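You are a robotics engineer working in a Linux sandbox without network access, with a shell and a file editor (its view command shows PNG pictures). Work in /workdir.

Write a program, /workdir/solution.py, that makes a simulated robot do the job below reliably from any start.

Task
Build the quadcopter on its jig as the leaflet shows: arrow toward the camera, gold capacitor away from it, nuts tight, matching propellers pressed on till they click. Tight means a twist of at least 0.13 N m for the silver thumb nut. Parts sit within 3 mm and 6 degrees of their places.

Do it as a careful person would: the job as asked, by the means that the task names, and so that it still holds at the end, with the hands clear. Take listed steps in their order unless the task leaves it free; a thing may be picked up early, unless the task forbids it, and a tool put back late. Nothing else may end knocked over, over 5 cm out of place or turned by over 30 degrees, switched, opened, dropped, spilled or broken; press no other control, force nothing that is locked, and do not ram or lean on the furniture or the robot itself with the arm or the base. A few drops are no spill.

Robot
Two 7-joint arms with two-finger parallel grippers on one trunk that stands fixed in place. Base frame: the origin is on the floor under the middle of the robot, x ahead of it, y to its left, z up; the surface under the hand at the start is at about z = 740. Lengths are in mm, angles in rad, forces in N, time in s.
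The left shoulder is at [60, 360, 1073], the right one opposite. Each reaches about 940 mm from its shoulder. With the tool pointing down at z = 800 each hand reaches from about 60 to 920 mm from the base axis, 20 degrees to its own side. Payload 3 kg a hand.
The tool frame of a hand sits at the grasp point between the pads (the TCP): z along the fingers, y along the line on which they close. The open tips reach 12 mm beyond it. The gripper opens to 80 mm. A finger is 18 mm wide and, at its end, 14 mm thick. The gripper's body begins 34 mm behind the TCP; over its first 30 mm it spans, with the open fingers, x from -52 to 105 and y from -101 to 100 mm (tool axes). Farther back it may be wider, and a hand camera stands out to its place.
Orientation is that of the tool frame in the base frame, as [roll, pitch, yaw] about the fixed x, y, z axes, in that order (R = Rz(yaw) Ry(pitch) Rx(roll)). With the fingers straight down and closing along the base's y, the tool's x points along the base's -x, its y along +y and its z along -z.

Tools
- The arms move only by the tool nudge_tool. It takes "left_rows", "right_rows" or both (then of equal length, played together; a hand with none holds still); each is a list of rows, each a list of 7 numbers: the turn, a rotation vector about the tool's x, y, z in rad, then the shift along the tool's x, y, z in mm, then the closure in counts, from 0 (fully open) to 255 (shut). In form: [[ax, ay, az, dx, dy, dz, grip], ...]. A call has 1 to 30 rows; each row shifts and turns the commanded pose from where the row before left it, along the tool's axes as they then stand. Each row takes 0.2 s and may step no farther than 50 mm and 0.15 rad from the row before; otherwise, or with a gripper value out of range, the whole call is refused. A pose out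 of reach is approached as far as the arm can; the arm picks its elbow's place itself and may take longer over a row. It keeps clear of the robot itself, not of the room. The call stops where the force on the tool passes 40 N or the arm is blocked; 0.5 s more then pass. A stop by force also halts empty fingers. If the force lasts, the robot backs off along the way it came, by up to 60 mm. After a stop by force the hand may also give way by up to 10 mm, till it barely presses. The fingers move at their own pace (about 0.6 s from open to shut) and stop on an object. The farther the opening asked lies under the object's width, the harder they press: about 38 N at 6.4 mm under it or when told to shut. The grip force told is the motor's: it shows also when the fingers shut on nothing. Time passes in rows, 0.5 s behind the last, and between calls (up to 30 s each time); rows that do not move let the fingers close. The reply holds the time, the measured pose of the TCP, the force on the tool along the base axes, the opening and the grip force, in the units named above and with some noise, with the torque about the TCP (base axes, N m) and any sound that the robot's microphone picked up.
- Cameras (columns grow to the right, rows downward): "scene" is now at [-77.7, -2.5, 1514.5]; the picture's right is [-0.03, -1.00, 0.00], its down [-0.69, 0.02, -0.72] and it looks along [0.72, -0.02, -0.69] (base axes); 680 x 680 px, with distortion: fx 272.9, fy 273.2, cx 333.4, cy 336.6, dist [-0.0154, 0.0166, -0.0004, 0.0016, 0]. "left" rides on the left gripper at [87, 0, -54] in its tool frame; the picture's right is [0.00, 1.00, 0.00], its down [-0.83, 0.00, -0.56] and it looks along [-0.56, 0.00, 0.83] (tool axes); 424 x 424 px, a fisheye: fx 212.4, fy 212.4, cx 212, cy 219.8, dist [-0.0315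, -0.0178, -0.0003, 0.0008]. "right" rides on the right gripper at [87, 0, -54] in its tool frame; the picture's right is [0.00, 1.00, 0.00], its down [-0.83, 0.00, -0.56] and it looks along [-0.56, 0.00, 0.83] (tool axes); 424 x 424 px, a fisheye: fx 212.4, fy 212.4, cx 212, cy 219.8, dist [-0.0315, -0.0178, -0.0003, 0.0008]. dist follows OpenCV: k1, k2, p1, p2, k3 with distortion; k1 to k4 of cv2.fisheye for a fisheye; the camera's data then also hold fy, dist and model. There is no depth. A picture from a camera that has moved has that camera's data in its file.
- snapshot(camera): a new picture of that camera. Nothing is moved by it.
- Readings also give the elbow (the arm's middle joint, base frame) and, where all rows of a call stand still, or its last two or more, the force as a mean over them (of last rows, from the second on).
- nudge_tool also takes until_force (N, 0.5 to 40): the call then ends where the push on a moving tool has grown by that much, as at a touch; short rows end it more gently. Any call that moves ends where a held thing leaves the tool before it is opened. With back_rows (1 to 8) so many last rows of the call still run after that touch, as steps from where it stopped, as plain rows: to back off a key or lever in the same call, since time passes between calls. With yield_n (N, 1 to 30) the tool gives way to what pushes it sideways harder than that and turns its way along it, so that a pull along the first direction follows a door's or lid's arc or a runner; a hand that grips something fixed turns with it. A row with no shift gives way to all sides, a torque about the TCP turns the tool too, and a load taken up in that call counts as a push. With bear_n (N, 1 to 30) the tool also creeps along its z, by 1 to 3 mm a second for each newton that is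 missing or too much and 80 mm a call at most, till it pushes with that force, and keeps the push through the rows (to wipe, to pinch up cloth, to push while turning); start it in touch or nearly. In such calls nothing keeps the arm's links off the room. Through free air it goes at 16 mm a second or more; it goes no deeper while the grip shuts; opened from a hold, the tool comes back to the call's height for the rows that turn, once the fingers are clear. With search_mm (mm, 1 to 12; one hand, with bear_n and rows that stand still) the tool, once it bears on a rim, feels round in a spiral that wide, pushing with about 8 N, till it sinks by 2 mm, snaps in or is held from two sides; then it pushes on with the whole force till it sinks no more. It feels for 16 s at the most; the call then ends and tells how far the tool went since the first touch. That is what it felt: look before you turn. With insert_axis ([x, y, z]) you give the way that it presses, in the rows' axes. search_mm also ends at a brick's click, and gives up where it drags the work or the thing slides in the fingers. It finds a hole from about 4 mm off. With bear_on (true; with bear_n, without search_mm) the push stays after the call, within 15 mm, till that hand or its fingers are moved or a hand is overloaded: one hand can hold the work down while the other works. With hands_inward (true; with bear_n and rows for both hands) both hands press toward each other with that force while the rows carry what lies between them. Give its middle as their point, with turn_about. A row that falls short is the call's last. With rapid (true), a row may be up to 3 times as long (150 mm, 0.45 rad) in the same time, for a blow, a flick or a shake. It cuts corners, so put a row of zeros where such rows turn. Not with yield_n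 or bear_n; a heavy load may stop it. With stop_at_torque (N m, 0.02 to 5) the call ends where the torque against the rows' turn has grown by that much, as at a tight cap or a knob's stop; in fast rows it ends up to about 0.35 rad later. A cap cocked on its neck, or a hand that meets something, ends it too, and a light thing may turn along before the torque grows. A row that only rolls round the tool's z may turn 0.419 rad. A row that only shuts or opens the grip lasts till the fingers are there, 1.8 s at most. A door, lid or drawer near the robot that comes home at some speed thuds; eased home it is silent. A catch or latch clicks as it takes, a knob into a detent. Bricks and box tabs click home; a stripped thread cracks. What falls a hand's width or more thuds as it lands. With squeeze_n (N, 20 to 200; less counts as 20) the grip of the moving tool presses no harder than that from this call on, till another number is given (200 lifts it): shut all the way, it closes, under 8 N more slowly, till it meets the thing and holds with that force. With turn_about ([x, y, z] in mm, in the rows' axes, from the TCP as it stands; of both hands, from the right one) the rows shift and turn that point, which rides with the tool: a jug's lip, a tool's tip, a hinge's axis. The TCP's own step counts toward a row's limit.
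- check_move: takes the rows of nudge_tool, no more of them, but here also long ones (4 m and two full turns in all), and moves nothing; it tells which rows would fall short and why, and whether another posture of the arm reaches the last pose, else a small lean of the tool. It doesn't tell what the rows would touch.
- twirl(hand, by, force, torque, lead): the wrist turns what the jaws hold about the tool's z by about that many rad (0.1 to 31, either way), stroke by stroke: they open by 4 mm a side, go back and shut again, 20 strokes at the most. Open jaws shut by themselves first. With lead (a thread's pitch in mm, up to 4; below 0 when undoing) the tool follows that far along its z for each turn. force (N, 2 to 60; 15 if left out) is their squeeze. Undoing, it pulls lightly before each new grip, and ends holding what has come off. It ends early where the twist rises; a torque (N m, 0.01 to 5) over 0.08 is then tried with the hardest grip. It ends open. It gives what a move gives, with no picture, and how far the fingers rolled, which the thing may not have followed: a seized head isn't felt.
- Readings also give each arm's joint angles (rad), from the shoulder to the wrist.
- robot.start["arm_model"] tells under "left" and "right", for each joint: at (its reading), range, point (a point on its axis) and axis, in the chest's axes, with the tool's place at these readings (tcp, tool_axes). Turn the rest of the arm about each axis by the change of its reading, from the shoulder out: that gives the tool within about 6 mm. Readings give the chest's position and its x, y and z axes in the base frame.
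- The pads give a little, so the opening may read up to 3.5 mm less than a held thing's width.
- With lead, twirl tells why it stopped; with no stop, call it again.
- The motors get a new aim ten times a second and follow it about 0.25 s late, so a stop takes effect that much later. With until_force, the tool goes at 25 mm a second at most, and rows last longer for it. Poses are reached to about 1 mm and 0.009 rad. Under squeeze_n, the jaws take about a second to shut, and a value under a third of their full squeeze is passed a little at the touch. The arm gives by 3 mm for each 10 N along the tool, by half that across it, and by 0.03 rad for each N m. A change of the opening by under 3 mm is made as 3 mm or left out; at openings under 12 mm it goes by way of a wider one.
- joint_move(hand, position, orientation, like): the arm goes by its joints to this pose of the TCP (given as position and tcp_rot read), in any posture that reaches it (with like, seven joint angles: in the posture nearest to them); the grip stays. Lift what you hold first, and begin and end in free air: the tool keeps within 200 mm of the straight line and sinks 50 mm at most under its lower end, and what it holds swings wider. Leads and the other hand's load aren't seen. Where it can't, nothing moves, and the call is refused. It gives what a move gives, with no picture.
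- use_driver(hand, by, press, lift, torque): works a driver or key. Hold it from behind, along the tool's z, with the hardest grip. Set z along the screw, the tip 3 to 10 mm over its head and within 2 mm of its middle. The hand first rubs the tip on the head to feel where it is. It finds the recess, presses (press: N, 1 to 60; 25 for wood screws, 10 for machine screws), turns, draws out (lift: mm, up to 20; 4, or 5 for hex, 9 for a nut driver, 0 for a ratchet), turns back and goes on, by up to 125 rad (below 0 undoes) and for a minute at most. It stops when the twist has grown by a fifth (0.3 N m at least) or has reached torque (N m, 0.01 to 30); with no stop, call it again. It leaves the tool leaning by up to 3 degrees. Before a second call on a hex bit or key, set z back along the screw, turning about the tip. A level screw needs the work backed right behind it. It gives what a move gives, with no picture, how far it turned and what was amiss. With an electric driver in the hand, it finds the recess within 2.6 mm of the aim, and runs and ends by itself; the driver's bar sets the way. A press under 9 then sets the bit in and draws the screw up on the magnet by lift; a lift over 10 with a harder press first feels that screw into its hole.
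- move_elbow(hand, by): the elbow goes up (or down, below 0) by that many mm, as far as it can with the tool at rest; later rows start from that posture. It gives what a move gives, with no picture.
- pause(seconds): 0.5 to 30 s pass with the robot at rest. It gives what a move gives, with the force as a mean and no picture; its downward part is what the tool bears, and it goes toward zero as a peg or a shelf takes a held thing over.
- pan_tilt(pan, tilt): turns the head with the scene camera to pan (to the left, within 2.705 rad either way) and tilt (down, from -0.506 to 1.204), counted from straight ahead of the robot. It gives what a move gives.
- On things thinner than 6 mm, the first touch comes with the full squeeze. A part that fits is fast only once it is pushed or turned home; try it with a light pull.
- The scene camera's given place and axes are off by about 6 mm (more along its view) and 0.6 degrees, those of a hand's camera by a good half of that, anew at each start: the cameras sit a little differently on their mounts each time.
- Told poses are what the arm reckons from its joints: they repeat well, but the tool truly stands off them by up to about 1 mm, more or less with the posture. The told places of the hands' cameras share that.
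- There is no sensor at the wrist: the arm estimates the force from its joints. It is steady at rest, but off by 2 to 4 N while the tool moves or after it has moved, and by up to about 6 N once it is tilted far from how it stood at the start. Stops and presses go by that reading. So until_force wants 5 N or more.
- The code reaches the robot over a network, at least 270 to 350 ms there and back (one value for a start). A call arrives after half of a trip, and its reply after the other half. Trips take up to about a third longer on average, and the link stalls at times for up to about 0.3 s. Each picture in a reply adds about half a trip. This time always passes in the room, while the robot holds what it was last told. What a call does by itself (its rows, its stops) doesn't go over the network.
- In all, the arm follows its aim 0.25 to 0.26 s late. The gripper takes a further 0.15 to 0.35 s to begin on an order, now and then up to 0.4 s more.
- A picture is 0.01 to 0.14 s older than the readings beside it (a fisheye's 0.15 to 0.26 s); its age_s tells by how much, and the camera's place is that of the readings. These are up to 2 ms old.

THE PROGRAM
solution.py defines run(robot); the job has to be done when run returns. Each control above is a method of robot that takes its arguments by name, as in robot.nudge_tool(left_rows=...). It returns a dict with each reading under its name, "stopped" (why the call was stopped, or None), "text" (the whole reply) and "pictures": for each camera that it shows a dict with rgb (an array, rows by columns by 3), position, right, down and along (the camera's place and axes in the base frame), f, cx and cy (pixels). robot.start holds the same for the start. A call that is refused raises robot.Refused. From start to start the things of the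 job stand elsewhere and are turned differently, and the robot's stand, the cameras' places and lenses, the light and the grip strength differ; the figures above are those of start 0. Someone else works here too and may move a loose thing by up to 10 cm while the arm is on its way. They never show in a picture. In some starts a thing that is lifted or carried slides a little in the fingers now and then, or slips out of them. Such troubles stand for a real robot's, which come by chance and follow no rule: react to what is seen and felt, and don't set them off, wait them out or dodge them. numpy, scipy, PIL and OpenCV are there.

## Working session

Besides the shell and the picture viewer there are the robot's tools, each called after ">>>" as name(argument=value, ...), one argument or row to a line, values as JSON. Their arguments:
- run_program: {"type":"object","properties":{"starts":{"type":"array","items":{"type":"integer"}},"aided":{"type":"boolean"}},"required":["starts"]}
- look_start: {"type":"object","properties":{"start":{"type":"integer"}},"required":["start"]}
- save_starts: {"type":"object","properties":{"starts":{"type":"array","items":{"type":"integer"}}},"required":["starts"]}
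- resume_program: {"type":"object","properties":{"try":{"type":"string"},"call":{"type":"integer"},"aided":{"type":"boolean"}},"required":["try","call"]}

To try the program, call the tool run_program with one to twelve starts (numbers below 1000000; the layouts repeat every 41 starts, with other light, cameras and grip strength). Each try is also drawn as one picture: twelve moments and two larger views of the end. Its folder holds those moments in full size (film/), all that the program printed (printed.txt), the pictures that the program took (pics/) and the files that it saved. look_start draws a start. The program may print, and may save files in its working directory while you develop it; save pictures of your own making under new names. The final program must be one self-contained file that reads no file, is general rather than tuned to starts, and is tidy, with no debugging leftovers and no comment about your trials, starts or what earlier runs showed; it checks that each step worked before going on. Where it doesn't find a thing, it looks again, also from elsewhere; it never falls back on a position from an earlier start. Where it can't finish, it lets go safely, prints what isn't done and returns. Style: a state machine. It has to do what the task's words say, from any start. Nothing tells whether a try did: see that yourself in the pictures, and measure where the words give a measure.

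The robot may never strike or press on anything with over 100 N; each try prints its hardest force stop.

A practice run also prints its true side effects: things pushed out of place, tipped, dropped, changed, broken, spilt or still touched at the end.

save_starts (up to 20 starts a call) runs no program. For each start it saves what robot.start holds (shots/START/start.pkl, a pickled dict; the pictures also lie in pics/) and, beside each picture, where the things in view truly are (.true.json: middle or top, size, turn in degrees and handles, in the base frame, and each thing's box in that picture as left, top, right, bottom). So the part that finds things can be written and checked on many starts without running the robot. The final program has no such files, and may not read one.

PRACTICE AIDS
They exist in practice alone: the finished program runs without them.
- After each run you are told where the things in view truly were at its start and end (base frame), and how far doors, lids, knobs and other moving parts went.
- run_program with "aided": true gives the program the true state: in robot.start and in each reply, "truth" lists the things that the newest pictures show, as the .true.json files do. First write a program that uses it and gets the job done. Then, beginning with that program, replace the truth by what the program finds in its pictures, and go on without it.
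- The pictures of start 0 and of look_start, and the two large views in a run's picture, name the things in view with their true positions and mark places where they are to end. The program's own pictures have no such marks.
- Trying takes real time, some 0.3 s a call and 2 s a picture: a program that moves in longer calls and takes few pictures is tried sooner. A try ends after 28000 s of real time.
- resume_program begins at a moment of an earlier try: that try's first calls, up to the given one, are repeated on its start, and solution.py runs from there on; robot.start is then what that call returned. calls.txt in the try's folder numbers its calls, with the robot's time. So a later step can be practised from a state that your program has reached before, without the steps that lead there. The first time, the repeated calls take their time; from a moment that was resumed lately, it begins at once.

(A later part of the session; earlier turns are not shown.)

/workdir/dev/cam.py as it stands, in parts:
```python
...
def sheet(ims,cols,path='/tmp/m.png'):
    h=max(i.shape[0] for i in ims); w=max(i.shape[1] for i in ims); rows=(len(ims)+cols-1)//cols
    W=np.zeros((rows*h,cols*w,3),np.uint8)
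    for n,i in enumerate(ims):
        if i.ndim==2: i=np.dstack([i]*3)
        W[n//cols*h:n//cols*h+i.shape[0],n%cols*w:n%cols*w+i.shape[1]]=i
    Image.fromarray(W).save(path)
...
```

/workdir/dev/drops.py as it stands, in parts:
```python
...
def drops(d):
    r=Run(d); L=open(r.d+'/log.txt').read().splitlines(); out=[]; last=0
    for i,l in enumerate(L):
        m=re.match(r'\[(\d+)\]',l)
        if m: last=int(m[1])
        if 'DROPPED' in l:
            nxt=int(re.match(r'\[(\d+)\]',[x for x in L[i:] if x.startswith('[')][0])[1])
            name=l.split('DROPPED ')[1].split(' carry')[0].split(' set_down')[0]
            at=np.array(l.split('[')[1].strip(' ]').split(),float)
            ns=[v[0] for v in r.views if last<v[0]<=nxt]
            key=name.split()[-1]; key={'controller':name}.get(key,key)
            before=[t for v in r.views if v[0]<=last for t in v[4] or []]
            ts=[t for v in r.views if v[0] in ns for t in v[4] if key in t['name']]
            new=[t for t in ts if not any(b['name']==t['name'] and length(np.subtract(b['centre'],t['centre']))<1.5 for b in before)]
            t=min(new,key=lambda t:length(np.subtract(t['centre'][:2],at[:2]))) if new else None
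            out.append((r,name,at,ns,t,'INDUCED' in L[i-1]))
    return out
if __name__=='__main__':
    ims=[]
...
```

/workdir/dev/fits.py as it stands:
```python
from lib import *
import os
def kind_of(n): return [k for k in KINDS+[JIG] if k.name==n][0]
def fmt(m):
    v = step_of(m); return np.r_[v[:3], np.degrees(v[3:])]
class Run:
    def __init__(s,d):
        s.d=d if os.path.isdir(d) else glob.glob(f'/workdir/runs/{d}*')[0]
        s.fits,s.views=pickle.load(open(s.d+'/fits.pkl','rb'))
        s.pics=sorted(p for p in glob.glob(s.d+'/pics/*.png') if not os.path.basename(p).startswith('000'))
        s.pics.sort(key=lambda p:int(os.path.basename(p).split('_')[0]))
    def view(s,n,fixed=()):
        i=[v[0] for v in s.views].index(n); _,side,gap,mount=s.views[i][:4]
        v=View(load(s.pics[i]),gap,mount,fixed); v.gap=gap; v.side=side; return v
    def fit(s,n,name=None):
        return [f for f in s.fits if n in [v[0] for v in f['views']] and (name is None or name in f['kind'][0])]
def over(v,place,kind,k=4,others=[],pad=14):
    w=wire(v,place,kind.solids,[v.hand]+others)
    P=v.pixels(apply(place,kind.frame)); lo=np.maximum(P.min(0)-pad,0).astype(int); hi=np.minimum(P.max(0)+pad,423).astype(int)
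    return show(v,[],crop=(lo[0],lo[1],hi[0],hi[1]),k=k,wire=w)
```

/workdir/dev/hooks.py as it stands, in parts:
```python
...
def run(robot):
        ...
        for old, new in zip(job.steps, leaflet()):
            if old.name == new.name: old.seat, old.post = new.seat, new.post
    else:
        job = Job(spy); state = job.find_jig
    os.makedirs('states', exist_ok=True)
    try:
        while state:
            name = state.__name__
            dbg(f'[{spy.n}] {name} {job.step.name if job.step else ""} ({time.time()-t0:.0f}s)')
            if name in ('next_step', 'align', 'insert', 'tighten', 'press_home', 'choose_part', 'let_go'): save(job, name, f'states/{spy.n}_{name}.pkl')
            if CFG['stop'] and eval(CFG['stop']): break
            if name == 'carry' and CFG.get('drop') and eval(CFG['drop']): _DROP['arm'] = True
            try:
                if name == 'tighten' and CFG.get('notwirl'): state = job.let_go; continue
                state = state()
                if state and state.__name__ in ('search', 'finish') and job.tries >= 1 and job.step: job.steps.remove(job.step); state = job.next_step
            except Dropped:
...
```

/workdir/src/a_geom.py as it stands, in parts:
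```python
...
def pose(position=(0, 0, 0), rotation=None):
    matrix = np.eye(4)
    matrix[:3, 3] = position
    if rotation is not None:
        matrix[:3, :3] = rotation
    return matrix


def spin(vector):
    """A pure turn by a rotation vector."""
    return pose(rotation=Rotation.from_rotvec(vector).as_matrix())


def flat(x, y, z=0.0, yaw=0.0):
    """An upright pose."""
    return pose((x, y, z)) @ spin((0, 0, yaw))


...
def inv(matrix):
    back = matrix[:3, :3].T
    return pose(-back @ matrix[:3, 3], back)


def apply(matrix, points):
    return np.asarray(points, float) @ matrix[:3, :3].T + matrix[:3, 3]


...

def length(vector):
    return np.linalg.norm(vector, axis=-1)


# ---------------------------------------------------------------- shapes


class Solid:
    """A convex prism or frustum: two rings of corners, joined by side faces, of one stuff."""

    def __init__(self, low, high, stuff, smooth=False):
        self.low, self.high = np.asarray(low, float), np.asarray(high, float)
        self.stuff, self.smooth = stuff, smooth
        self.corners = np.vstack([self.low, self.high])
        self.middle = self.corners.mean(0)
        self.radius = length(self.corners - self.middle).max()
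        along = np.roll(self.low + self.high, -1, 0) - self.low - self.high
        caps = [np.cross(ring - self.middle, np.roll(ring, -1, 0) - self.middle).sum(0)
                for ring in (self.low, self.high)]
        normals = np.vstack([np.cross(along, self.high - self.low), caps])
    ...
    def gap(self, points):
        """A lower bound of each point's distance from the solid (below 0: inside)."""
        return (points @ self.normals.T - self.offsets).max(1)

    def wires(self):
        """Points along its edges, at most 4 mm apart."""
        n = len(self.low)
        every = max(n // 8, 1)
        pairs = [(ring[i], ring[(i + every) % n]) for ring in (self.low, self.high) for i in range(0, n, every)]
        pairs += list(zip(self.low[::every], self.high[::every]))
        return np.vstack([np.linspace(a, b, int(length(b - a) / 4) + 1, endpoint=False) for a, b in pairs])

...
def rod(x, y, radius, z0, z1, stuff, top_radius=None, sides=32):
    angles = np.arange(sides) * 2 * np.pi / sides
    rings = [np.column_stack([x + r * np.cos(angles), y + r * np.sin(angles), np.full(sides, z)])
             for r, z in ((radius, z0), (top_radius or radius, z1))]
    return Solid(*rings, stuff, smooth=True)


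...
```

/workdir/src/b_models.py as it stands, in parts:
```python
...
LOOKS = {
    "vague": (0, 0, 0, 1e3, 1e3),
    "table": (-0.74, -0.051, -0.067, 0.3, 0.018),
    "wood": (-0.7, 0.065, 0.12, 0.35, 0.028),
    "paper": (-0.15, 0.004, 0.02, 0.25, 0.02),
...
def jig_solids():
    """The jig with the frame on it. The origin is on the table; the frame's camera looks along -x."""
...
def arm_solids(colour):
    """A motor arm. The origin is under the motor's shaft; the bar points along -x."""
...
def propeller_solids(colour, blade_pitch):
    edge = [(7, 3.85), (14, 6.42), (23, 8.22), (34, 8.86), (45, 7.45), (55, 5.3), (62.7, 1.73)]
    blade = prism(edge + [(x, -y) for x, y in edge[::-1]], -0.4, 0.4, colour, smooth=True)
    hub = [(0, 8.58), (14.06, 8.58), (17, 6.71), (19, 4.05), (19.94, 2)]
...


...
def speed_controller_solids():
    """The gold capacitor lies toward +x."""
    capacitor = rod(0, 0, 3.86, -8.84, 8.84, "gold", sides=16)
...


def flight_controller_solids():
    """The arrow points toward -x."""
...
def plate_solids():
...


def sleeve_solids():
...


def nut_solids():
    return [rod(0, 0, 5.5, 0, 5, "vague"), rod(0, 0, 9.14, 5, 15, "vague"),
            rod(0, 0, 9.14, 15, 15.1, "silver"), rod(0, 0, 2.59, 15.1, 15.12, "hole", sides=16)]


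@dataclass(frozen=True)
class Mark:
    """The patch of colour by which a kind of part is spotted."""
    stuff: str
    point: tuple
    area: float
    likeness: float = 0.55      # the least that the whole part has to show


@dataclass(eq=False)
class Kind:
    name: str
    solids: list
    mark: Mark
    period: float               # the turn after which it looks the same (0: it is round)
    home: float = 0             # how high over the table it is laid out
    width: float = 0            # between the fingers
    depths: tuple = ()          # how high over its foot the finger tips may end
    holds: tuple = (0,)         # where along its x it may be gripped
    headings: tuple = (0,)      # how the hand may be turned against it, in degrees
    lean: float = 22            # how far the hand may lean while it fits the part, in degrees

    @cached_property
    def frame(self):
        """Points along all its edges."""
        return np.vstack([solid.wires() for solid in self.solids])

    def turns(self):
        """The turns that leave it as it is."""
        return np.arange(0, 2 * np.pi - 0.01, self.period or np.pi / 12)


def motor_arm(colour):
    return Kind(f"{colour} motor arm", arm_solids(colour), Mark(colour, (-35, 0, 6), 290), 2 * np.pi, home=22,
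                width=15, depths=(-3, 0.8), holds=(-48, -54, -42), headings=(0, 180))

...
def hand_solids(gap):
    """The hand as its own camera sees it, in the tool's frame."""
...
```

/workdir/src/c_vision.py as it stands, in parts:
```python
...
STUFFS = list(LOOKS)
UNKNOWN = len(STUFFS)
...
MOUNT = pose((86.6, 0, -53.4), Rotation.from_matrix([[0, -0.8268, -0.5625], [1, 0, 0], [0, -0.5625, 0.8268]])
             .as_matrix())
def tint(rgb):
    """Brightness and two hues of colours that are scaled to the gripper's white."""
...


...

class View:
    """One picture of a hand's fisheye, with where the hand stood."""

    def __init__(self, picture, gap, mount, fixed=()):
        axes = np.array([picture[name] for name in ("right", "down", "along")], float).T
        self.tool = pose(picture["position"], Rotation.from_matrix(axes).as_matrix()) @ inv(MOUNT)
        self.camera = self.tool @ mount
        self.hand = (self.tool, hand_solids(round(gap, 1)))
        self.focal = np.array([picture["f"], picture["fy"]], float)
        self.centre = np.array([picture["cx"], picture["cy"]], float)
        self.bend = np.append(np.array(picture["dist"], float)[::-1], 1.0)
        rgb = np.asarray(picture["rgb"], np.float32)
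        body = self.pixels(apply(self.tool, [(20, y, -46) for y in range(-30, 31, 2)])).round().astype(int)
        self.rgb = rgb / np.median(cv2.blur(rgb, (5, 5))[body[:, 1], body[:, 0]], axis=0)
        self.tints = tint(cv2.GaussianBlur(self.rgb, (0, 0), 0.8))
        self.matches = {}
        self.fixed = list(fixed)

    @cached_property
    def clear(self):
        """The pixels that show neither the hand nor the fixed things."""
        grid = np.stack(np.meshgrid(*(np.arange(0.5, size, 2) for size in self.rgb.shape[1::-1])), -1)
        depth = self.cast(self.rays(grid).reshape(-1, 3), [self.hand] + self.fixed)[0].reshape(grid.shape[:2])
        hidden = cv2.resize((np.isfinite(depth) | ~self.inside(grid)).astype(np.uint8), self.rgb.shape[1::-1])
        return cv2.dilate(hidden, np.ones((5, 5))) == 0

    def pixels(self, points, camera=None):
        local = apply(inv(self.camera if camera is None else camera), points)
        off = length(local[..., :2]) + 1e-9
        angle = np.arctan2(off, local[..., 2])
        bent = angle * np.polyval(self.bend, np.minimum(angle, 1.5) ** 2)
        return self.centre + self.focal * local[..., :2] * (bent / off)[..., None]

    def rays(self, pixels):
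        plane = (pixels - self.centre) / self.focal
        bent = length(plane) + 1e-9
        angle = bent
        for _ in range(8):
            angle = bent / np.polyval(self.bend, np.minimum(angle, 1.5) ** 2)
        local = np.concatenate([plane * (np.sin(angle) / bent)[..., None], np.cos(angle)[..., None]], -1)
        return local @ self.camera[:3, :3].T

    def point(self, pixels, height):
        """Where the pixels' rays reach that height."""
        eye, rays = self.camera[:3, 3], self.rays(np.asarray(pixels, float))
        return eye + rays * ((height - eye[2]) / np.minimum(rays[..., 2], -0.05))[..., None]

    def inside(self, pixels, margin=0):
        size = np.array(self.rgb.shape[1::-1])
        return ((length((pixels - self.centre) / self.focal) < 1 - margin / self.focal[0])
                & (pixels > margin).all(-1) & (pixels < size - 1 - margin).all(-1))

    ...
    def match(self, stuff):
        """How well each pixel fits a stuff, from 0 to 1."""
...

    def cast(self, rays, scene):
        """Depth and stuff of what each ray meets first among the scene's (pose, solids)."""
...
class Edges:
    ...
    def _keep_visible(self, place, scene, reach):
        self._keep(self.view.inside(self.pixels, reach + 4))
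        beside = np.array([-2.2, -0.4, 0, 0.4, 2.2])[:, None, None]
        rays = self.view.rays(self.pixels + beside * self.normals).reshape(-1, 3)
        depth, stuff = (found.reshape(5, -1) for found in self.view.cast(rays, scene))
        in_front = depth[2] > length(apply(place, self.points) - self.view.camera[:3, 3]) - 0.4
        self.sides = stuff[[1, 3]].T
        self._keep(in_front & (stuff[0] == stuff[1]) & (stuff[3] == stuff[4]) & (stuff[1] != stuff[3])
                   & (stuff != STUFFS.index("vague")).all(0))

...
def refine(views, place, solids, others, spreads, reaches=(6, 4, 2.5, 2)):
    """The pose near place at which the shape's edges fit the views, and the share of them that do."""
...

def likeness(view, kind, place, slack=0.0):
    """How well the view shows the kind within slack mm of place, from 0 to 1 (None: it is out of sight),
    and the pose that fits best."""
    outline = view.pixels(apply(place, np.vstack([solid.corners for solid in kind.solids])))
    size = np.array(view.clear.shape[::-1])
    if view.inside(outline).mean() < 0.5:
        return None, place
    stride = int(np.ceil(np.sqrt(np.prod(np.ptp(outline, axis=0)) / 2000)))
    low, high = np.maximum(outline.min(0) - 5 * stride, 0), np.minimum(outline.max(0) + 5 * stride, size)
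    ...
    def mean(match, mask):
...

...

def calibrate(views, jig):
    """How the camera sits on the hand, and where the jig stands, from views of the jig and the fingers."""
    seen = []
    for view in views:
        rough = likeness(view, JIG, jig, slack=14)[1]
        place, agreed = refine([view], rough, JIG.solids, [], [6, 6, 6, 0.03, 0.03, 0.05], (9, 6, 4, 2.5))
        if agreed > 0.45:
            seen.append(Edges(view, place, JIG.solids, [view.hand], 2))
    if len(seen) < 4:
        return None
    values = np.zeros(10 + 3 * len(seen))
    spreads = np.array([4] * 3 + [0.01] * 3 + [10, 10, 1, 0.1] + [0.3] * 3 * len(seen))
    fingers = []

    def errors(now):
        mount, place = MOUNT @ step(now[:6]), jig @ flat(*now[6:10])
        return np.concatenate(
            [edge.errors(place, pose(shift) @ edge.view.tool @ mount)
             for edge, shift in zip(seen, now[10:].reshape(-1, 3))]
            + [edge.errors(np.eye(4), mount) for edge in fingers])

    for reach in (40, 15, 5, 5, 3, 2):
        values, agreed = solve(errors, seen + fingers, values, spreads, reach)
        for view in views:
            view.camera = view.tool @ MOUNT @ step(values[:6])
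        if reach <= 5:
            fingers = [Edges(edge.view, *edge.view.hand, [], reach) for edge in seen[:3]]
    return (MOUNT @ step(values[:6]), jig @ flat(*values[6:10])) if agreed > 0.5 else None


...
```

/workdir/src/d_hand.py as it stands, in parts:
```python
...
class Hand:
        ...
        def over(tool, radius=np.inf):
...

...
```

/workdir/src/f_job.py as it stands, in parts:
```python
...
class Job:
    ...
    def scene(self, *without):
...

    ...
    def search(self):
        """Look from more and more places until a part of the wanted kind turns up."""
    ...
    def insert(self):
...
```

View /tmp/m.png

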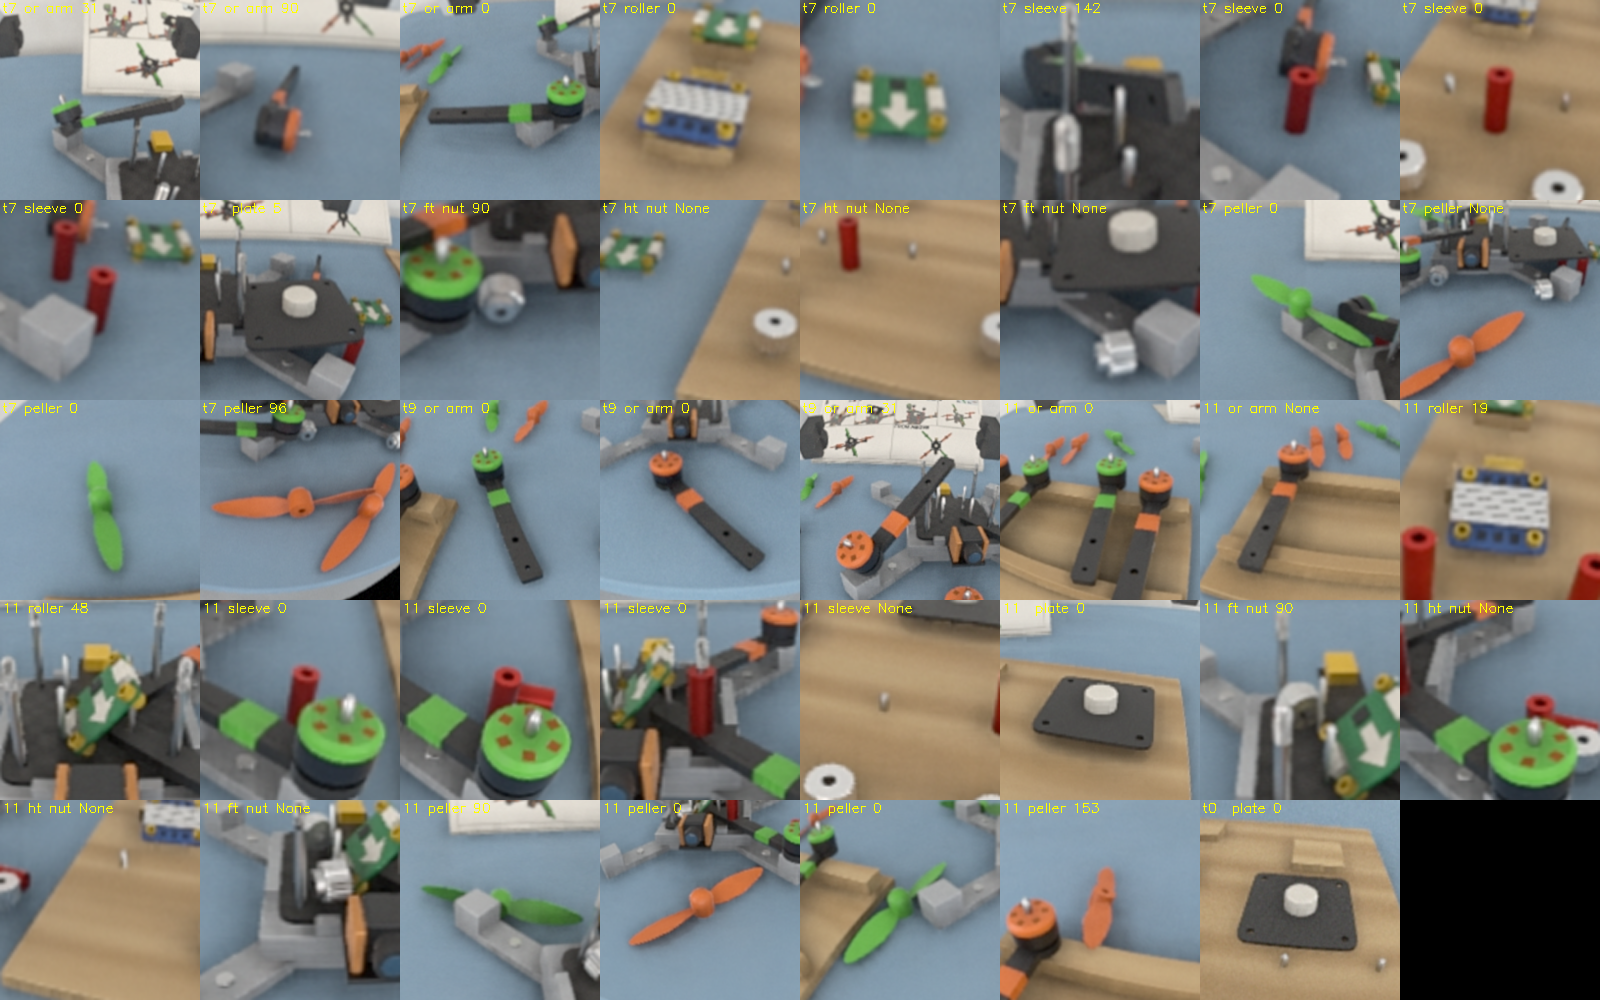

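```bash
cd /workdir; cp -r src dev/old/src_v2; python3 - <<'P'
import re
p='/workdir/src/a_geom.py'; s=open(p).read()
s=s.replace('''def length(vector):
    return np.linalg.norm(vector, axis=-1)
''','''def length(vector):
    return np.linalg.norm(vector, axis=-1)


def about(matrix, point, change):
    """The pose after a change in the base's axes that is made about this point of it."""
    pivot = apply(matrix, point)
    return pose(pivot) @ change @ pose(-pivot) @ matrix


def tilt_of(matrix):
    return float(np.arccos(np.clip(matrix[2, 2], -1, 1)))


def righted(matrix, point, share=1.0):
    """The pose with a share of its tilt taken out, about this point of it."""
    axis = np.cross(matrix[:3, 2], (0, 0, 1)) + (1e-9, 0, 0)
    return about(matrix, point, spin(axis / length(axis) * tilt_of(matrix) * share))
''')
open(p,'w').write(s)

p='/workdir/src/b_models.py'; s=open(p).read()
a=s.index('def nut_solids'); b=s.index('@dataclass(eq=False)\nclass Thing')
s=s[:a]+'''def nut_solids():
    return [rod(0, 0, 5.5, 0, 5, "mirror"), rod(0, 0, 9.14, 5, 15, "mirror"), rod(0, 0, 9.14, 15, 15.1, "silver"),
            rod(0, 0, 2.59, 15.1, 15.12, "hole", sides=16), rod(0, 0, 2.59, -0.02, 0, "hole", sides=16)]


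@dataclass(frozen=True)
class Hold:
    """A place on a part where the fingers can take it."""
    width: float                # between the fingers
    depth: float                # how high over the part's foot the finger tips end
    along: float = 0            # where along the part's x
    headings: tuple = (0,)      # how the hand may be turned against the part, in degrees
    cost: float = 0


@dataclass(eq=False)
class Kind:
    name: str
    solids: list
    mark: str                   # the stuff by which it is spotted
    mark_area: float
    period: float               # the turn after which it looks the same (0: it is round)
    holds: tuple = ()

    @cached_property
    def frame(self):
        """Points along all its edges."""
        return np.vstack([solid.wires() for solid in self.solids])

    @cached_property
    def middle(self):
        return (self.frame.min(0) + self.frame.max(0)) / 2

    @cached_property
    def skin(self):
        """Points on its surface, with their normals and stuffs. Small patches get more than their share."""
        rng = np.random.default_rng(0)
        points = rng.uniform(self.frame.min(0) - 1, self.frame.max(0) + 1, (60000, 3))
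        gaps = np.array([solid.gap(points) for solid in self.solids])
        found = {}
        for number in np.flatnonzero(np.abs(gaps.min(0) - 0.5) < 0.5):
            solid = self.solids[gaps[:, number].argmin()]
            normal = solid.normals[(solid.normals @ points[number] - solid.offsets).argmax()]
            if solid.stuff != "vague":
                found.setdefault(solid.stuff, []).append((points[number] - gaps[:, number].min() * normal, normal))
        scale = 200 / sum(len(patch) ** 0.6 for patch in found.values())
        chosen = [(*sample, stuff) for stuff, patch in found.items()
                  for sample in patch[:round(scale * len(patch) ** 0.6)]]
        return [np.array(column) for column in zip(*chosen)]

    def turns(self):
        """The turns that leave it as it is."""
        return np.arange(0, 2 * np.pi - 0.01, self.period or np.pi / 12)


def motor_arm(colour):
    bar = [Hold(15, depth, along, (0, 180), 0.7 * (depth > 0) + abs(along + 48) / 10)
           for depth in (-3, 0.8) for along in (-48, -54, -42)]
    return Kind(f"{colour} motor arm", arm_solids(colour), colour, 450, 2 * np.pi,
                (*bar, Hold(27.5, 7.5, 0, (90, 270), 12)))


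def propeller(colour, blade_pitch):
    return Kind(f"{colour} propeller", propeller_solids(colour, blade_pitch), colour, 1300, np.pi,
                (Hold(17.2, 3, 0, (0, 12, -12, 22, -22)), Hold(17.2, 8, 0, (90,), 8)))


JIG = Kind("jig", jig_solids(), "gold", 400, 2 * np.pi)
ARMS = {colour: motor_arm(colour) for colour in ("green", "orange")}
PROPELLERS = {"green": propeller("green", -0.33), "orange": propeller("orange", 0.33)}
SPEED_CONTROLLER = Kind("speed controller", speed_controller_solids(), "white", 700, 2 * np.pi,
                        (Hold(41.8, 1.5, 0, (0, 180)),))
FLIGHT_CONTROLLER = Kind("flight controller", flight_controller_solids(), "board", 700, 2 * np.pi,
                         (*(Hold(39, 1.5, along, (0, 180), abs(along) / 8) for along in (0, -5, 5)),
                          Hold(38.8, 1.5, 0, (90, 270), 3)))
SLEEVE = Kind("red sleeve", sleeve_solids(), "red", 280, 0, (Hold(11.5, 14),))
PLATE = Kind("top plate", plate_solids(), "white", 520, np.pi / 2, (Hold(24.1, 4.8, 0, (0, 20, -20, 45)),))
NUT = Kind("thumb nut", nut_solids(), "silver", 230, 0, (Hold(18.3, 5.5),))
KINDS = [*ARMS.values(), *PROPELLERS.values(), PLATE, SPEED_CONTROLLER, FLIGHT_CONTROLLER, SLEEVE, NUT]


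'''+s[b:]
s=s.replace('''    "vague": (0, 0, 0, 1e3, 1e3),
''','''    "vague": (0, 0, 0, 1e3, 1e3),
    "mirror": (0, 0, 0, 1e3, 1e3),
''')
open(p,'w').write(s)

p='/workdir/src/c_vision.py'; s=open(p).read()
a=s.index('class View:'); b=s.index('    def pixels(self')
s=s[:a]+'''class View:
    """One picture of a hand's fisheye, with where the hand stood and what is accounted for in it."""

    def __init__(self, picture, gap, mount):
        axes = np.array([picture[name] for name in ("right", "down", "along")], float).T
        self.tool = pose(picture["position"], Rotation.from_matrix(axes).as_matrix()) @ inv(MOUNT)
        self.camera = self.tool @ mount
        self.hand = (self.tool, hand_solids(round(gap, 1)))
        self.focal = np.array([picture["f"], picture["fy"]], float)
        self.centre = np.array([picture["cx"], picture["cy"]], float)
        self.bend = np.append(np.array(picture["dist"], float)[::-1], 1.0)
        rgb = np.asarray(picture["rgb"], np.float32)
        body = self.pixels(apply(self.tool, [(20, y, -46) for y in range(-30, 31, 2)])).round().astype(int)
        self.rgb = rgb / np.median(cv2.blur(rgb, (5, 5))[body[:, 1], body[:, 0]], axis=0)
        self.tints = tint(cv2.GaussianBlur(self.rgb, (0, 0), 0.8))
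        self.matches = {}
        self.size = rgb.shape[1::-1]
        grid = np.stack(np.meshgrid(*(np.arange(0.5, size, 2) for size in self.size)), -1)
        self.fan = self.rays(grid) @ self.camera[:3, :3]
        self.depth = self._enlarged(np.where(self.inside(grid, 3), np.inf, 0))
        self.known = np.maximum(self.match("table"), self.match("wood"))
        self.explain([self.hand])

    def _enlarged(self, image):
        return cv2.resize(image.astype(np.float32), self.size, interpolation=cv2.INTER_NEAREST)

    def explain(self, scene):
        """Note what the scene's things hide (depth) and which colours they account for (known)."""
        rays = self.fan.reshape(-1, 3) @ self.camera[:3, :3].T
        depth, stuff = (self._enlarged(found.reshape(self.fan.shape[:2])) for found in self.cast(rays, scene))
        self.depth = np.minimum(self.depth, depth)
        for number in np.unique(stuff[stuff != UNKNOWN]).astype(int):
            region = cv2.dilate((stuff == number).astype(np.uint8), np.ones((5, 5)))
            self.known = np.maximum(self.known, region * self.match(STUFFS[number]))

    def cells(self, points):
        """The rows and columns of the pixels that show these points."""
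        pixels = np.clip(self.pixels(points) + 0.5, 0, np.array(self.size) - 1).astype(int)
        return pixels[..., 1], pixels[..., 0]

'''+s[b:]
s=s.replace('''        size = np.array(self.rgb.shape[1::-1])
        return ((length((pixels - self.centre) / self.focal) < 1 - margin / self.focal[0])
                & (pixels > margin).all(-1) & (pixels < size - 1 - margin).all(-1))''','''        return ((length((pixels - self.centre) / self.focal) < 1 - margin / self.focal[0])
                & (pixels > margin).all(-1) & (pixels < np.array(self.size) - 1 - margin).all(-1))''')
s=s.replace('''& (stuff != STUFFS.index("vague")).all(0))''','''& ~np.isin(stuff, [STUFFS.index("vague"), STUFFS.index("mirror")]).any(0))''')
a=s.index('def likeness('); b=s.index('def calibrate(')
s=s[:a]+'''def evidence(views, kind, places):
    """For each pose: by how much a part there would account better for the views, over how much of them,
    and over how much if nothing hid it."""
    points, normals, stuffs = kind.skin
    turns = places[:, :3, :3].transpose(0, 2, 1)
    points, normals = points @ turns + places[:, None, :3, 3], normals @ turns
    metal = (stuffs == "mirror") | (stuffs == "silver")
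    names, layers = np.unique(np.where(metal, "silver", stuffs), return_inverse=True)
    sums = np.zeros((3, len(places)))
    for view in views:
        sight = points - view.camera[:3, 3]
        far = np.sqrt(np.einsum("...i,...i", sight, sight))
        facing = -np.einsum("...i,...i", normals, sight) / far
        area = np.maximum(facing, 0) * (200 / far) ** 2
        if metal.any():     # bare metal looks silver only where it mirrors the ceiling
            area *= ~metal | (sight[..., 2] / far + 2 * facing * normals[..., 2] > 0)
        rows, columns = view.cells(points)
        seen = area * (view.depth[rows, columns] > far - 3)
        gain = np.array([view.match(name) for name in names])[layers, rows, columns] - view.known[rows, columns]
        sums += [(seen * gain).sum(1), seen.sum(1), area.sum(1)]
    return sums


def likeness(views, kind, place):
    """How well the views show the part at this place, from -1 to 1 (None: it is mostly out of sight)."""
    sums = np.array([evidence([view], kind, place[None])[:, 0] for view in views])
    gain, seen, _ = sums[sums[:, 1] > 0.5 * sums[:, 2]].sum(0)
    return gain / seen if seen else None


def climb(views, kind, places, floor, shift=6.0, tumbled=False):
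    """Breed poses from the best of these, in finer and finer steps. Gives the best one and its evidence."""
    rng = np.random.default_rng(0)
    size = length(kind.frame - kind.middle).max()
    freedom = np.array([tumbled, tumbled, tumbled or kind.period > 0]) * min(2.5 / size, 0.08)
    rim = kind.skin[0]
    for spread in np.geomspace(shift, 0.6, 12 if tumbled else 8):
        places[:, 2, 3] += np.maximum(floor - (places[:, 2, :3] @ rim.T).min(1) - places[:, 2, 3], 0)
        gains = np.concatenate([evidence(views, kind, part)[0] for part in np.array_split(places, len(places) // 500 + 1)])
        best = places[np.argsort(-gains)[:16]]
        places = np.repeat(best, 20 if tumbled else 10, 0)
        steps = rng.normal(size=(len(places), 6)) * spread * rng.uniform(0.2, 1.2, (len(places), 1))
        middles = places[:, :3, :3] @ kind.middle + places[:, :3, 3] + steps[:, :3]
        places[:, :3, :3] = Rotation.from_rotvec(steps[:, 3:] * freedom).as_matrix() @ places[:, :3, :3]
        places[:, :3, 3] = middles - places[:, :3, :3] @ kind.middle
        places = np.concatenate([best, places])
    return best[0], gains.max()


def patches(view, kind, table):
    """The rays to the patches of a kind's colour that nothing accounts for, on or near the table."""
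    mask = (view.match(kind.mark) - view.known > 0.4) & (view.depth > 130)
    _, _, stats, middles = cv2.connectedComponentsWithStats(mask.astype(np.uint8))
    eye = view.camera[:3, 3]
    for middle, area in zip(middles[1:], stats[1:, cv2.CC_STAT_AREA]):
        ray = view.rays(middle)
        scale = view.focal[0] * -ray[2] / (eye[2] - table - 20)
        if ray[2] < -0.5 and 0.15 < area / scale ** 2 / kind.mark_area < 3.5:
            around = tuple(slice(max(int(at - 70 * scale), 0), int(at + 70 * scale)) for at in middle[::-1])
            if view.known[around].mean() > 0.4:
                yield ray


def guesses(kind, eye, ray, heights, tumbled):
    """Poses of a part that has a patch of its colour on this ray, between two heights."""
    rng, count = np.random.default_rng(0), 4000 if tumbled else 700
    turns = Rotation.from_rotvec(rng.uniform(0, 2 * np.pi, (count, 1)) * (0, 0, kind.period > 0))
    if tumbled:
        turns = Rotation.from_quat(rng.normal(size=(count, 4)))
    anchors = rng.choice([solid.middle for solid in kind.solids if solid.stuff == kind.mark], count)
    places = np.tile(np.eye(4), (count, 1, 1))
    places[:, :3, :3] = turns.as_matrix()
    lowest = (places[:, 2, :3] @ kind.skin[0].T).min(1)
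    anchors = turns.apply(anchors)
    levels = heights[0] + np.ptp(heights) * rng.uniform(size=count) ** 2 + anchors[:, 2] - lowest
    places[:, :3, 3] = eye + ray * ((levels - eye[2]) / ray[2])[:, None] - anchors
    return places


'''+s[b:]
open(p,'w').write(s)
P
sed -n '/^def calibrate/,$p' src/c_vision.py | head -5; grep -n "def load" -A12 dev/cam.py
```

```text
def calibrate(views, jig):
    """How the camera sits on the hand, and where the jig stands, from views of the jig and the fingers."""
    seen = []
    for view in views:
        rough = likeness(view, JIG, jig, slack=14)[1]
3:def load(path):
4-    d=json.load(open(path.replace('.png','.json'))); d['rgb']=np.array(Image.open(path).convert('RGB'))
5-    for k in ['position','right','down','along','dist']: d[k]=np.array(d[k],float)
6-    return d
7-def axes(c):
8-    M=np.array([c['right'],c['down'],c['along']]).T
9-    u,_,vt=np.linalg.svd(M); return u@vt
10-def proj(c,P):
11-    P=np.asarray(P,float); q=(P-c['position'])@axes(c); x,y,z=q[...,0],q[...,1],q[...,2]; k=c['dist']
12-    if c['model']=='fisheye':
13-        r=np.hypot(x,y)+1e-9; t=np.arctan2(r,z); t2=t*t; s=t*(1+t2*(k[0]+t2*(k[1]+t2*(k[2]+t2*k[3]))))/r
14-        return np.stack([c['f']*x*s+c['cx'],c['fy']*y*s+c['cy']],-1)
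15-    x=x/z;y=y/z;r2=x*x+y*y;s=1+k[0]*r2+k[1]*r2*r2+k[4]*r2**3
```

```bash
cd /workdir; python3 - <<'P'
p='/workdir/src/c_vision.py'; s=open(p).read()
s=s.replace('''def calibrate(views, jig):''','''def pinpoint(views, kind, places, others, table, tumbled=False):
    """The pose near these that fits the views best, with its evidence and the share of its edges that agree."""
    place, gain = climb(views, kind, places, table - 1, tumbled=tumbled)
    tilt = 0.1 if tumbled else 1e-5
    sharp, agreed = refine(views, place, kind.solids, others, [3, 3, 3, tilt, tilt, 0.1 if kind.period else 1e-5])
    return sharp if agreed > 0.4 else place, gain, agreed


def calibrate(views, jig):''')
s=s.replace("rough = likeness(view, JIG, jig, slack=14)[1]","rough = climb([view], JIG, np.array([jig]), jig[2, 3] - 8)[0]")
open(p,'w').write(s)
P
cd dev; sed -i 's/    def view(s,n,fixed=()):/    def view(s,n):/; s/v=View(load(s.pics\[i\]),gap,mount,fixed)/v=View(load(s.pics[i]),gap,mount)/' fits.py
cat > t_find.py <<'P'
from fits import *
import re
def tkind(n):
    n=n.replace('small ','').replace('silver ',''); k=[k for k in KINDS if k.name==n]; return k[0] if k else None
def survey_views(r):
    L=open(r.d+'/log.txt').read(); a=int(re.search(r'\[(\d+)\] survey',L)[1]); b=int(re.search(r'\[(\d+)\] next_step',L)[1])
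    j=np.array(re.search(r'   jig \[(.*)\]',L)[1].split(),float)
    return [v[0] for v in r.views if a<v[0]<=b],flat(*j[:3],np.radians(j[5]))
def truth_of(r,ns): return [t for v in r.views if v[0] in ns for t in v[4] or []]
def sees(view,point):
    r,c=view.cells(point); return view.depth[r,c]>0 and length(point[:2]-view.camera[:2,3])<1.6*(view.camera[2,3]-point[2])
if __name__=='__main__':
  for d in sys.argv[1:]:
    r=Run(d); ns,jig=survey_views(r); T=truth_of(r,ns); t0=time.time(); out={}
    for part in (ns[:3],ns[3:]):
        views=[r.view(n) for n in part]; scene=[(jig,JIG.solids)]+[(p,k.solids) for k in out for p,*_ in out[k]]
        for v in views: v.explain(scene)
        for k in KINDS:
            for v in views:
                for ray in list(patches(v,k,jig[2,3])):
                    eye=v.camera[:3,3]; pt=eye+ray*(jig[2,3]+20-eye[2])/ray[2]
                    if v.known[v.cells(pt)]>.5: continue
                    vs=[w for w in views if sees(w,pt)] or [v]
                    p,g,a=pinpoint(vs,k,guesses(k,eye,ray,(jig[2,3],jig[2,3]+60),False),scene,jig[2,3]); l=likeness(vs,k,p) or 0
                    c=apply(p,k.middle); e=min([c-t['centre'] for t in T if tkind(t['name']) is k],key=length,default=np.array([99,99,99]))
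                    ok=l>.3 and a>.35
                    if ok:
                        out.setdefault(k,[]).append((p,l,a,length(e))); scene.append((p,k.solids))
                        for w in views: w.explain(scene[-1:])
                    elif l>.2: print('   rej',k.name,c.round(),f'l{l:.2f} a{a:.2f} e{length(e):.0f} nv{len(vs)}')
    print(d,f'{time.time()-t0:.0f}s',' | '.join(k.name[:2]+k.name.split()[1][:3]+' '+' '.join(f'{l*100:.0f}/{a*100:.0f}/{e:.0f}' for p,l,a,e in out.get(k,[])) for k in KINDS))
P
export OMP_NUM_THREADS=1; python3 t_find.py 012_start0 012_start2 014_start9
```

```text
   rej green motor arm [864. 274. 757.] l0.20 a0.17 e203 nv2
   rej orange motor arm [655. 186. 777.] l0.21 a0.82 e1 nv2
   rej orange motor arm [655. 186. 777.] l0.21 a0.80 e1 nv3
   rej orange motor arm [655. 186. 777.] l0.21 a0.79 e1 nv3
   rej orange motor arm [655. 186. 777.] l0.21 a0.79 e1 nv3
   rej orange motor arm [655. 186. 777.] l0.21 a0.82 e1 nv2
   rej orange motor arm [655. 186. 777.] l0.21 a0.80 e1 nv3
   rej red sleeve [704. 173. 765.] l0.23 a0.26 e380 nv3
   rej red sleeve [705. 178. 774.] l0.22 a0.26 e385 nv3
   rej red sleeve [704. 174. 765.] l0.23 a0.26 e380 nv3
012_start0 20s grmot 37/83/22 56/77/1 46/75/1 | ormot 40/81/22 47/75/2 | grpro 92/98/2 90/95/1 | orpro 69/100/2 71/99/2 | topla 72/100/1 | spcon 33/71/2 | flcon 33/80/16 | resle 62/87/2 62/90/1 65/91/1 65/89/3 | thnut 59/100/121 63/100/61 66/100/1 66/100/181
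   rej orange motor arm [626. 214. 777.] l0.29 a0.88 e1 nv2
   rej orange motor arm [627. 214. 777.] l0.27 a0.85 e1 nv3
   rej red sleeve [672. 211. 778.] l0.29 a0.29 e444 nv3
   rej red sleeve [677. 206. 766.] l0.32 a0.28 e439 nv3
   rej red sleeve [672. 211. 777.] l0.30 a0.26 e444 nv3
012_start2 13s grmot 39/86/24 54/83/1 37/87/1 | ormot 42/85/21 51/80/4 | grpro 86/96/1 82/85/11 | orpro 41/91/2 68/100/2 | topla 65/95/2 | spcon 42/79/1 | flcon 45/68/15 | resle 64/83/2 53/83/2 58/82/1 67/72/7 | thnut 40/56/114 64/100/60 63/100/1 63/100/174
014_start9 14s grmot 56/88/1 57/82/2 | ormot 39/83/41 39/83/1 41/87/2 | grpro 83/93/4 68/50/37 | orpro 66/99/2 74/99/2 | topla 73/99/1 | spcon 41/83/1 | flcon 35/76/2 | resle 56/77/1 48/75/2 59/88/4 62/74/4 | thnut 65/100/1 64/100/60 62/100/120 62/100/173
```

```bash
cd /workdir/dev; sed -i 's/for part in (ns\[:3\],ns\[3:\])/for part in (ns,)/; s/ok=l>.3 and a>.35/ok=l>.15 and a>.45/; s/elif l>.2: print/elif l>.15 and a>.3: print/; s/out.setdefault(k,\[\]).append((p,l,a,length(e)))/out.setdefault(k,[]).append((p,l,a,length(e) if k is not NUT else abs(e[2])))/' t_find.py; export OMP_NUM_THREADS=1; (python3 t_find.py 012_start0 012_start2 012_start3 012_start4  > /tmp/a.txt &  python3 t_find.py 012_start6 012_start8 014_start7 014_start9 014_start11 > /tmp/b.txt; wait); cat /tmp/a.txt /tmp/b.txt
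```

```text
012_start0 17s grmot 61/75/1 56/77/1 | ormot 43/81/1 47/75/2 | grpro 92/99/2 90/95/1 | orpro 69/100/2 71/99/2 | topla 72/100/1 | spcon 33/71/2 | flcon 33/80/16 | resle 62/87/2 62/90/1 65/91/1 65/89/3 | thnut 59/100/1 63/100/1 65/100/1 66/100/0
012_start2 17s grmot 56/87/1 54/82/1 | ormot 49/86/1 51/80/4 | grpro 86/96/1 82/85/11 | orpro 69/98/1 68/100/2 | topla 65/95/2 | spcon 42/79/1 | flcon 45/68/15 | resle 64/83/2 53/83/2 58/82/1 67/72/7 | thnut 40/56/29 64/100/1 62/100/1 63/100/8
012_start3 20s grmot 61/82/2 60/83/1 | ormot 50/88/1 52/82/1 | grpro 86/78/14 76/77/42 | orpro 77/100/3 72/100/2 | topla 75/99/2 | spcon 36/73/2 | flcon 26/71/2 | resle 63/76/2 54/79/2 55/83/4 65/90/4 | thnut 62/95/1 60/98/1 64/100/1 61/100/6
012_start4 18s grmot 60/78/1 55/83/1 | ormot 49/87/2 52/80/2 | grpro 88/96/1 77/61/26 | orpro 70/96/4 63/98/2 | topla 74/100/2 | spcon 36/76/3 | flcon 30/68/11 | resle 66/89/4 60/83/4 62/92/2 65/88/2 | thnut 63/100/2 57/100/2 62/100/2 65/100/1
012_start6 16s grmot 49/80/2 60/79/2 | ormot 46/77/2 48/80/5 | grpro 83/98/3 88/96/2 | orpro 73/98/5 72/100/3 | topla 70/100/1 | spcon 38/78/1 | flcon 38/84/14 | resle 66/90/3 61/88/2 60/88/1 71/85/3 | thnut 60/100/1 66/100/1 59/100/1 57/100/5
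012_start8 13s grmot 53/83/1 51/85/2 | ormot 45/86/1 47/78/2 | grpro 91/99/2 93/97/3 | orpro 71/97/5 73/100/2 | topla 78/83/6 | spcon 38/73/2 | flcon 46/75/13 | resle 60/69/1 49/66/3 50/69/3 59/76/3 | thnut 69/100/0 65/100/0 63/100/0 61/100/0
014_start7 17s grmot 60/76/8 51/79/1 | ormot 46/73/1 50/59/17 | grpro 91/99/1 90/96/2 | orpro 76/98/3 76/100/2 | topla 73/98/2 | spcon 41/76/2 | flcon 31/72/12 | resle 70/79/2 61/85/2 58/84/1 61/70/2 | thnut 62/100/0 66/100/0 67/100/0 66/100/6
014_start9 18s grmot 57/88/1 57/82/2 | ormot 49/84/1 41/87/2 | grpro 83/93/4 68/50/37 | orpro 66/99/2 74/99/2 | topla 73/99/1 | spcon 41/83/1 | flcon 35/76/2 | resle 56/75/1 48/75/2 59/88/4 62/74/4 | thnut 64/100/0 64/100/0 62/100/0 62/100/11
014_start11 18s grmot 53/77/1 54/80/1 | ormot 42/84/2 43/79/3 | grpro 90/97/2 76/80/19 | orpro 73/99/2 72/100/3 | topla 74/100/1 | spcon 25/47/22 | flcon 28/60/15 | resle 63/88/3 57/86/3 61/90/1 67/91/1 | thnut 64/100/1 61/100/0 64/100/1
```

```bash
cd /workdir/dev; export OMP_NUM_THREADS=1; cat > /tmp/t.py <<'P'
import sys; sys.path.insert(0,'/workdir/dev')
from t_find import *
ims=[]
for d,k in [('012_start0',FLIGHT_CONTROLLER),('012_start3',PROPELLERS['green']),('014_start11',SPEED_CONTROLLER)]:
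    r=Run(d); ns,jig=survey_views(r); T=truth_of(r,ns); views=[r.view(n) for n in ns]; scene=[(jig,JIG.solids)]
    for v in views: v.explain(scene)
    cs={tuple(t['centre']) for t in T if tkind(t['name']) is k}
    for c in cs:
        c=np.array(c,float); vs=[w for w in views if sees(w,c)]; v=vs[-1]; eye=v.camera[:3,3]; ray=(c-eye)/length(c-eye)
        p0,g=climb(vs,k,guesses(k,eye,ray,(740,800),False),739)
        p,a=refine(vs,p0,k.solids,scene,[3,3,3,1e-5,1e-5,.1])
        print(d,k.name,c,len(vs),apply(p0,k.middle)-c,apply(p,k.middle)-c,a,[ (evidence([w],k,p[None])[:,0]).round() for w in vs])
        for w in vs: ims.append(over(w,p,k,k=4))
sheet([cv2.resize(i,(300,300)) for i in ims],5)
P
python3 /tmp/t.py
```

```text
Traceback (most recent call last):
  File "/tmp/t.py", line 9, in <module>
    c=np.array(c,float); vs=[w for w in views if sees(w,c)]; v=vs[-1]; eye=v.camera[:3,3]; ray=(c-eye)/length(c-eye)
                                                               ~~^^^^
IndexError: list index out of range
```

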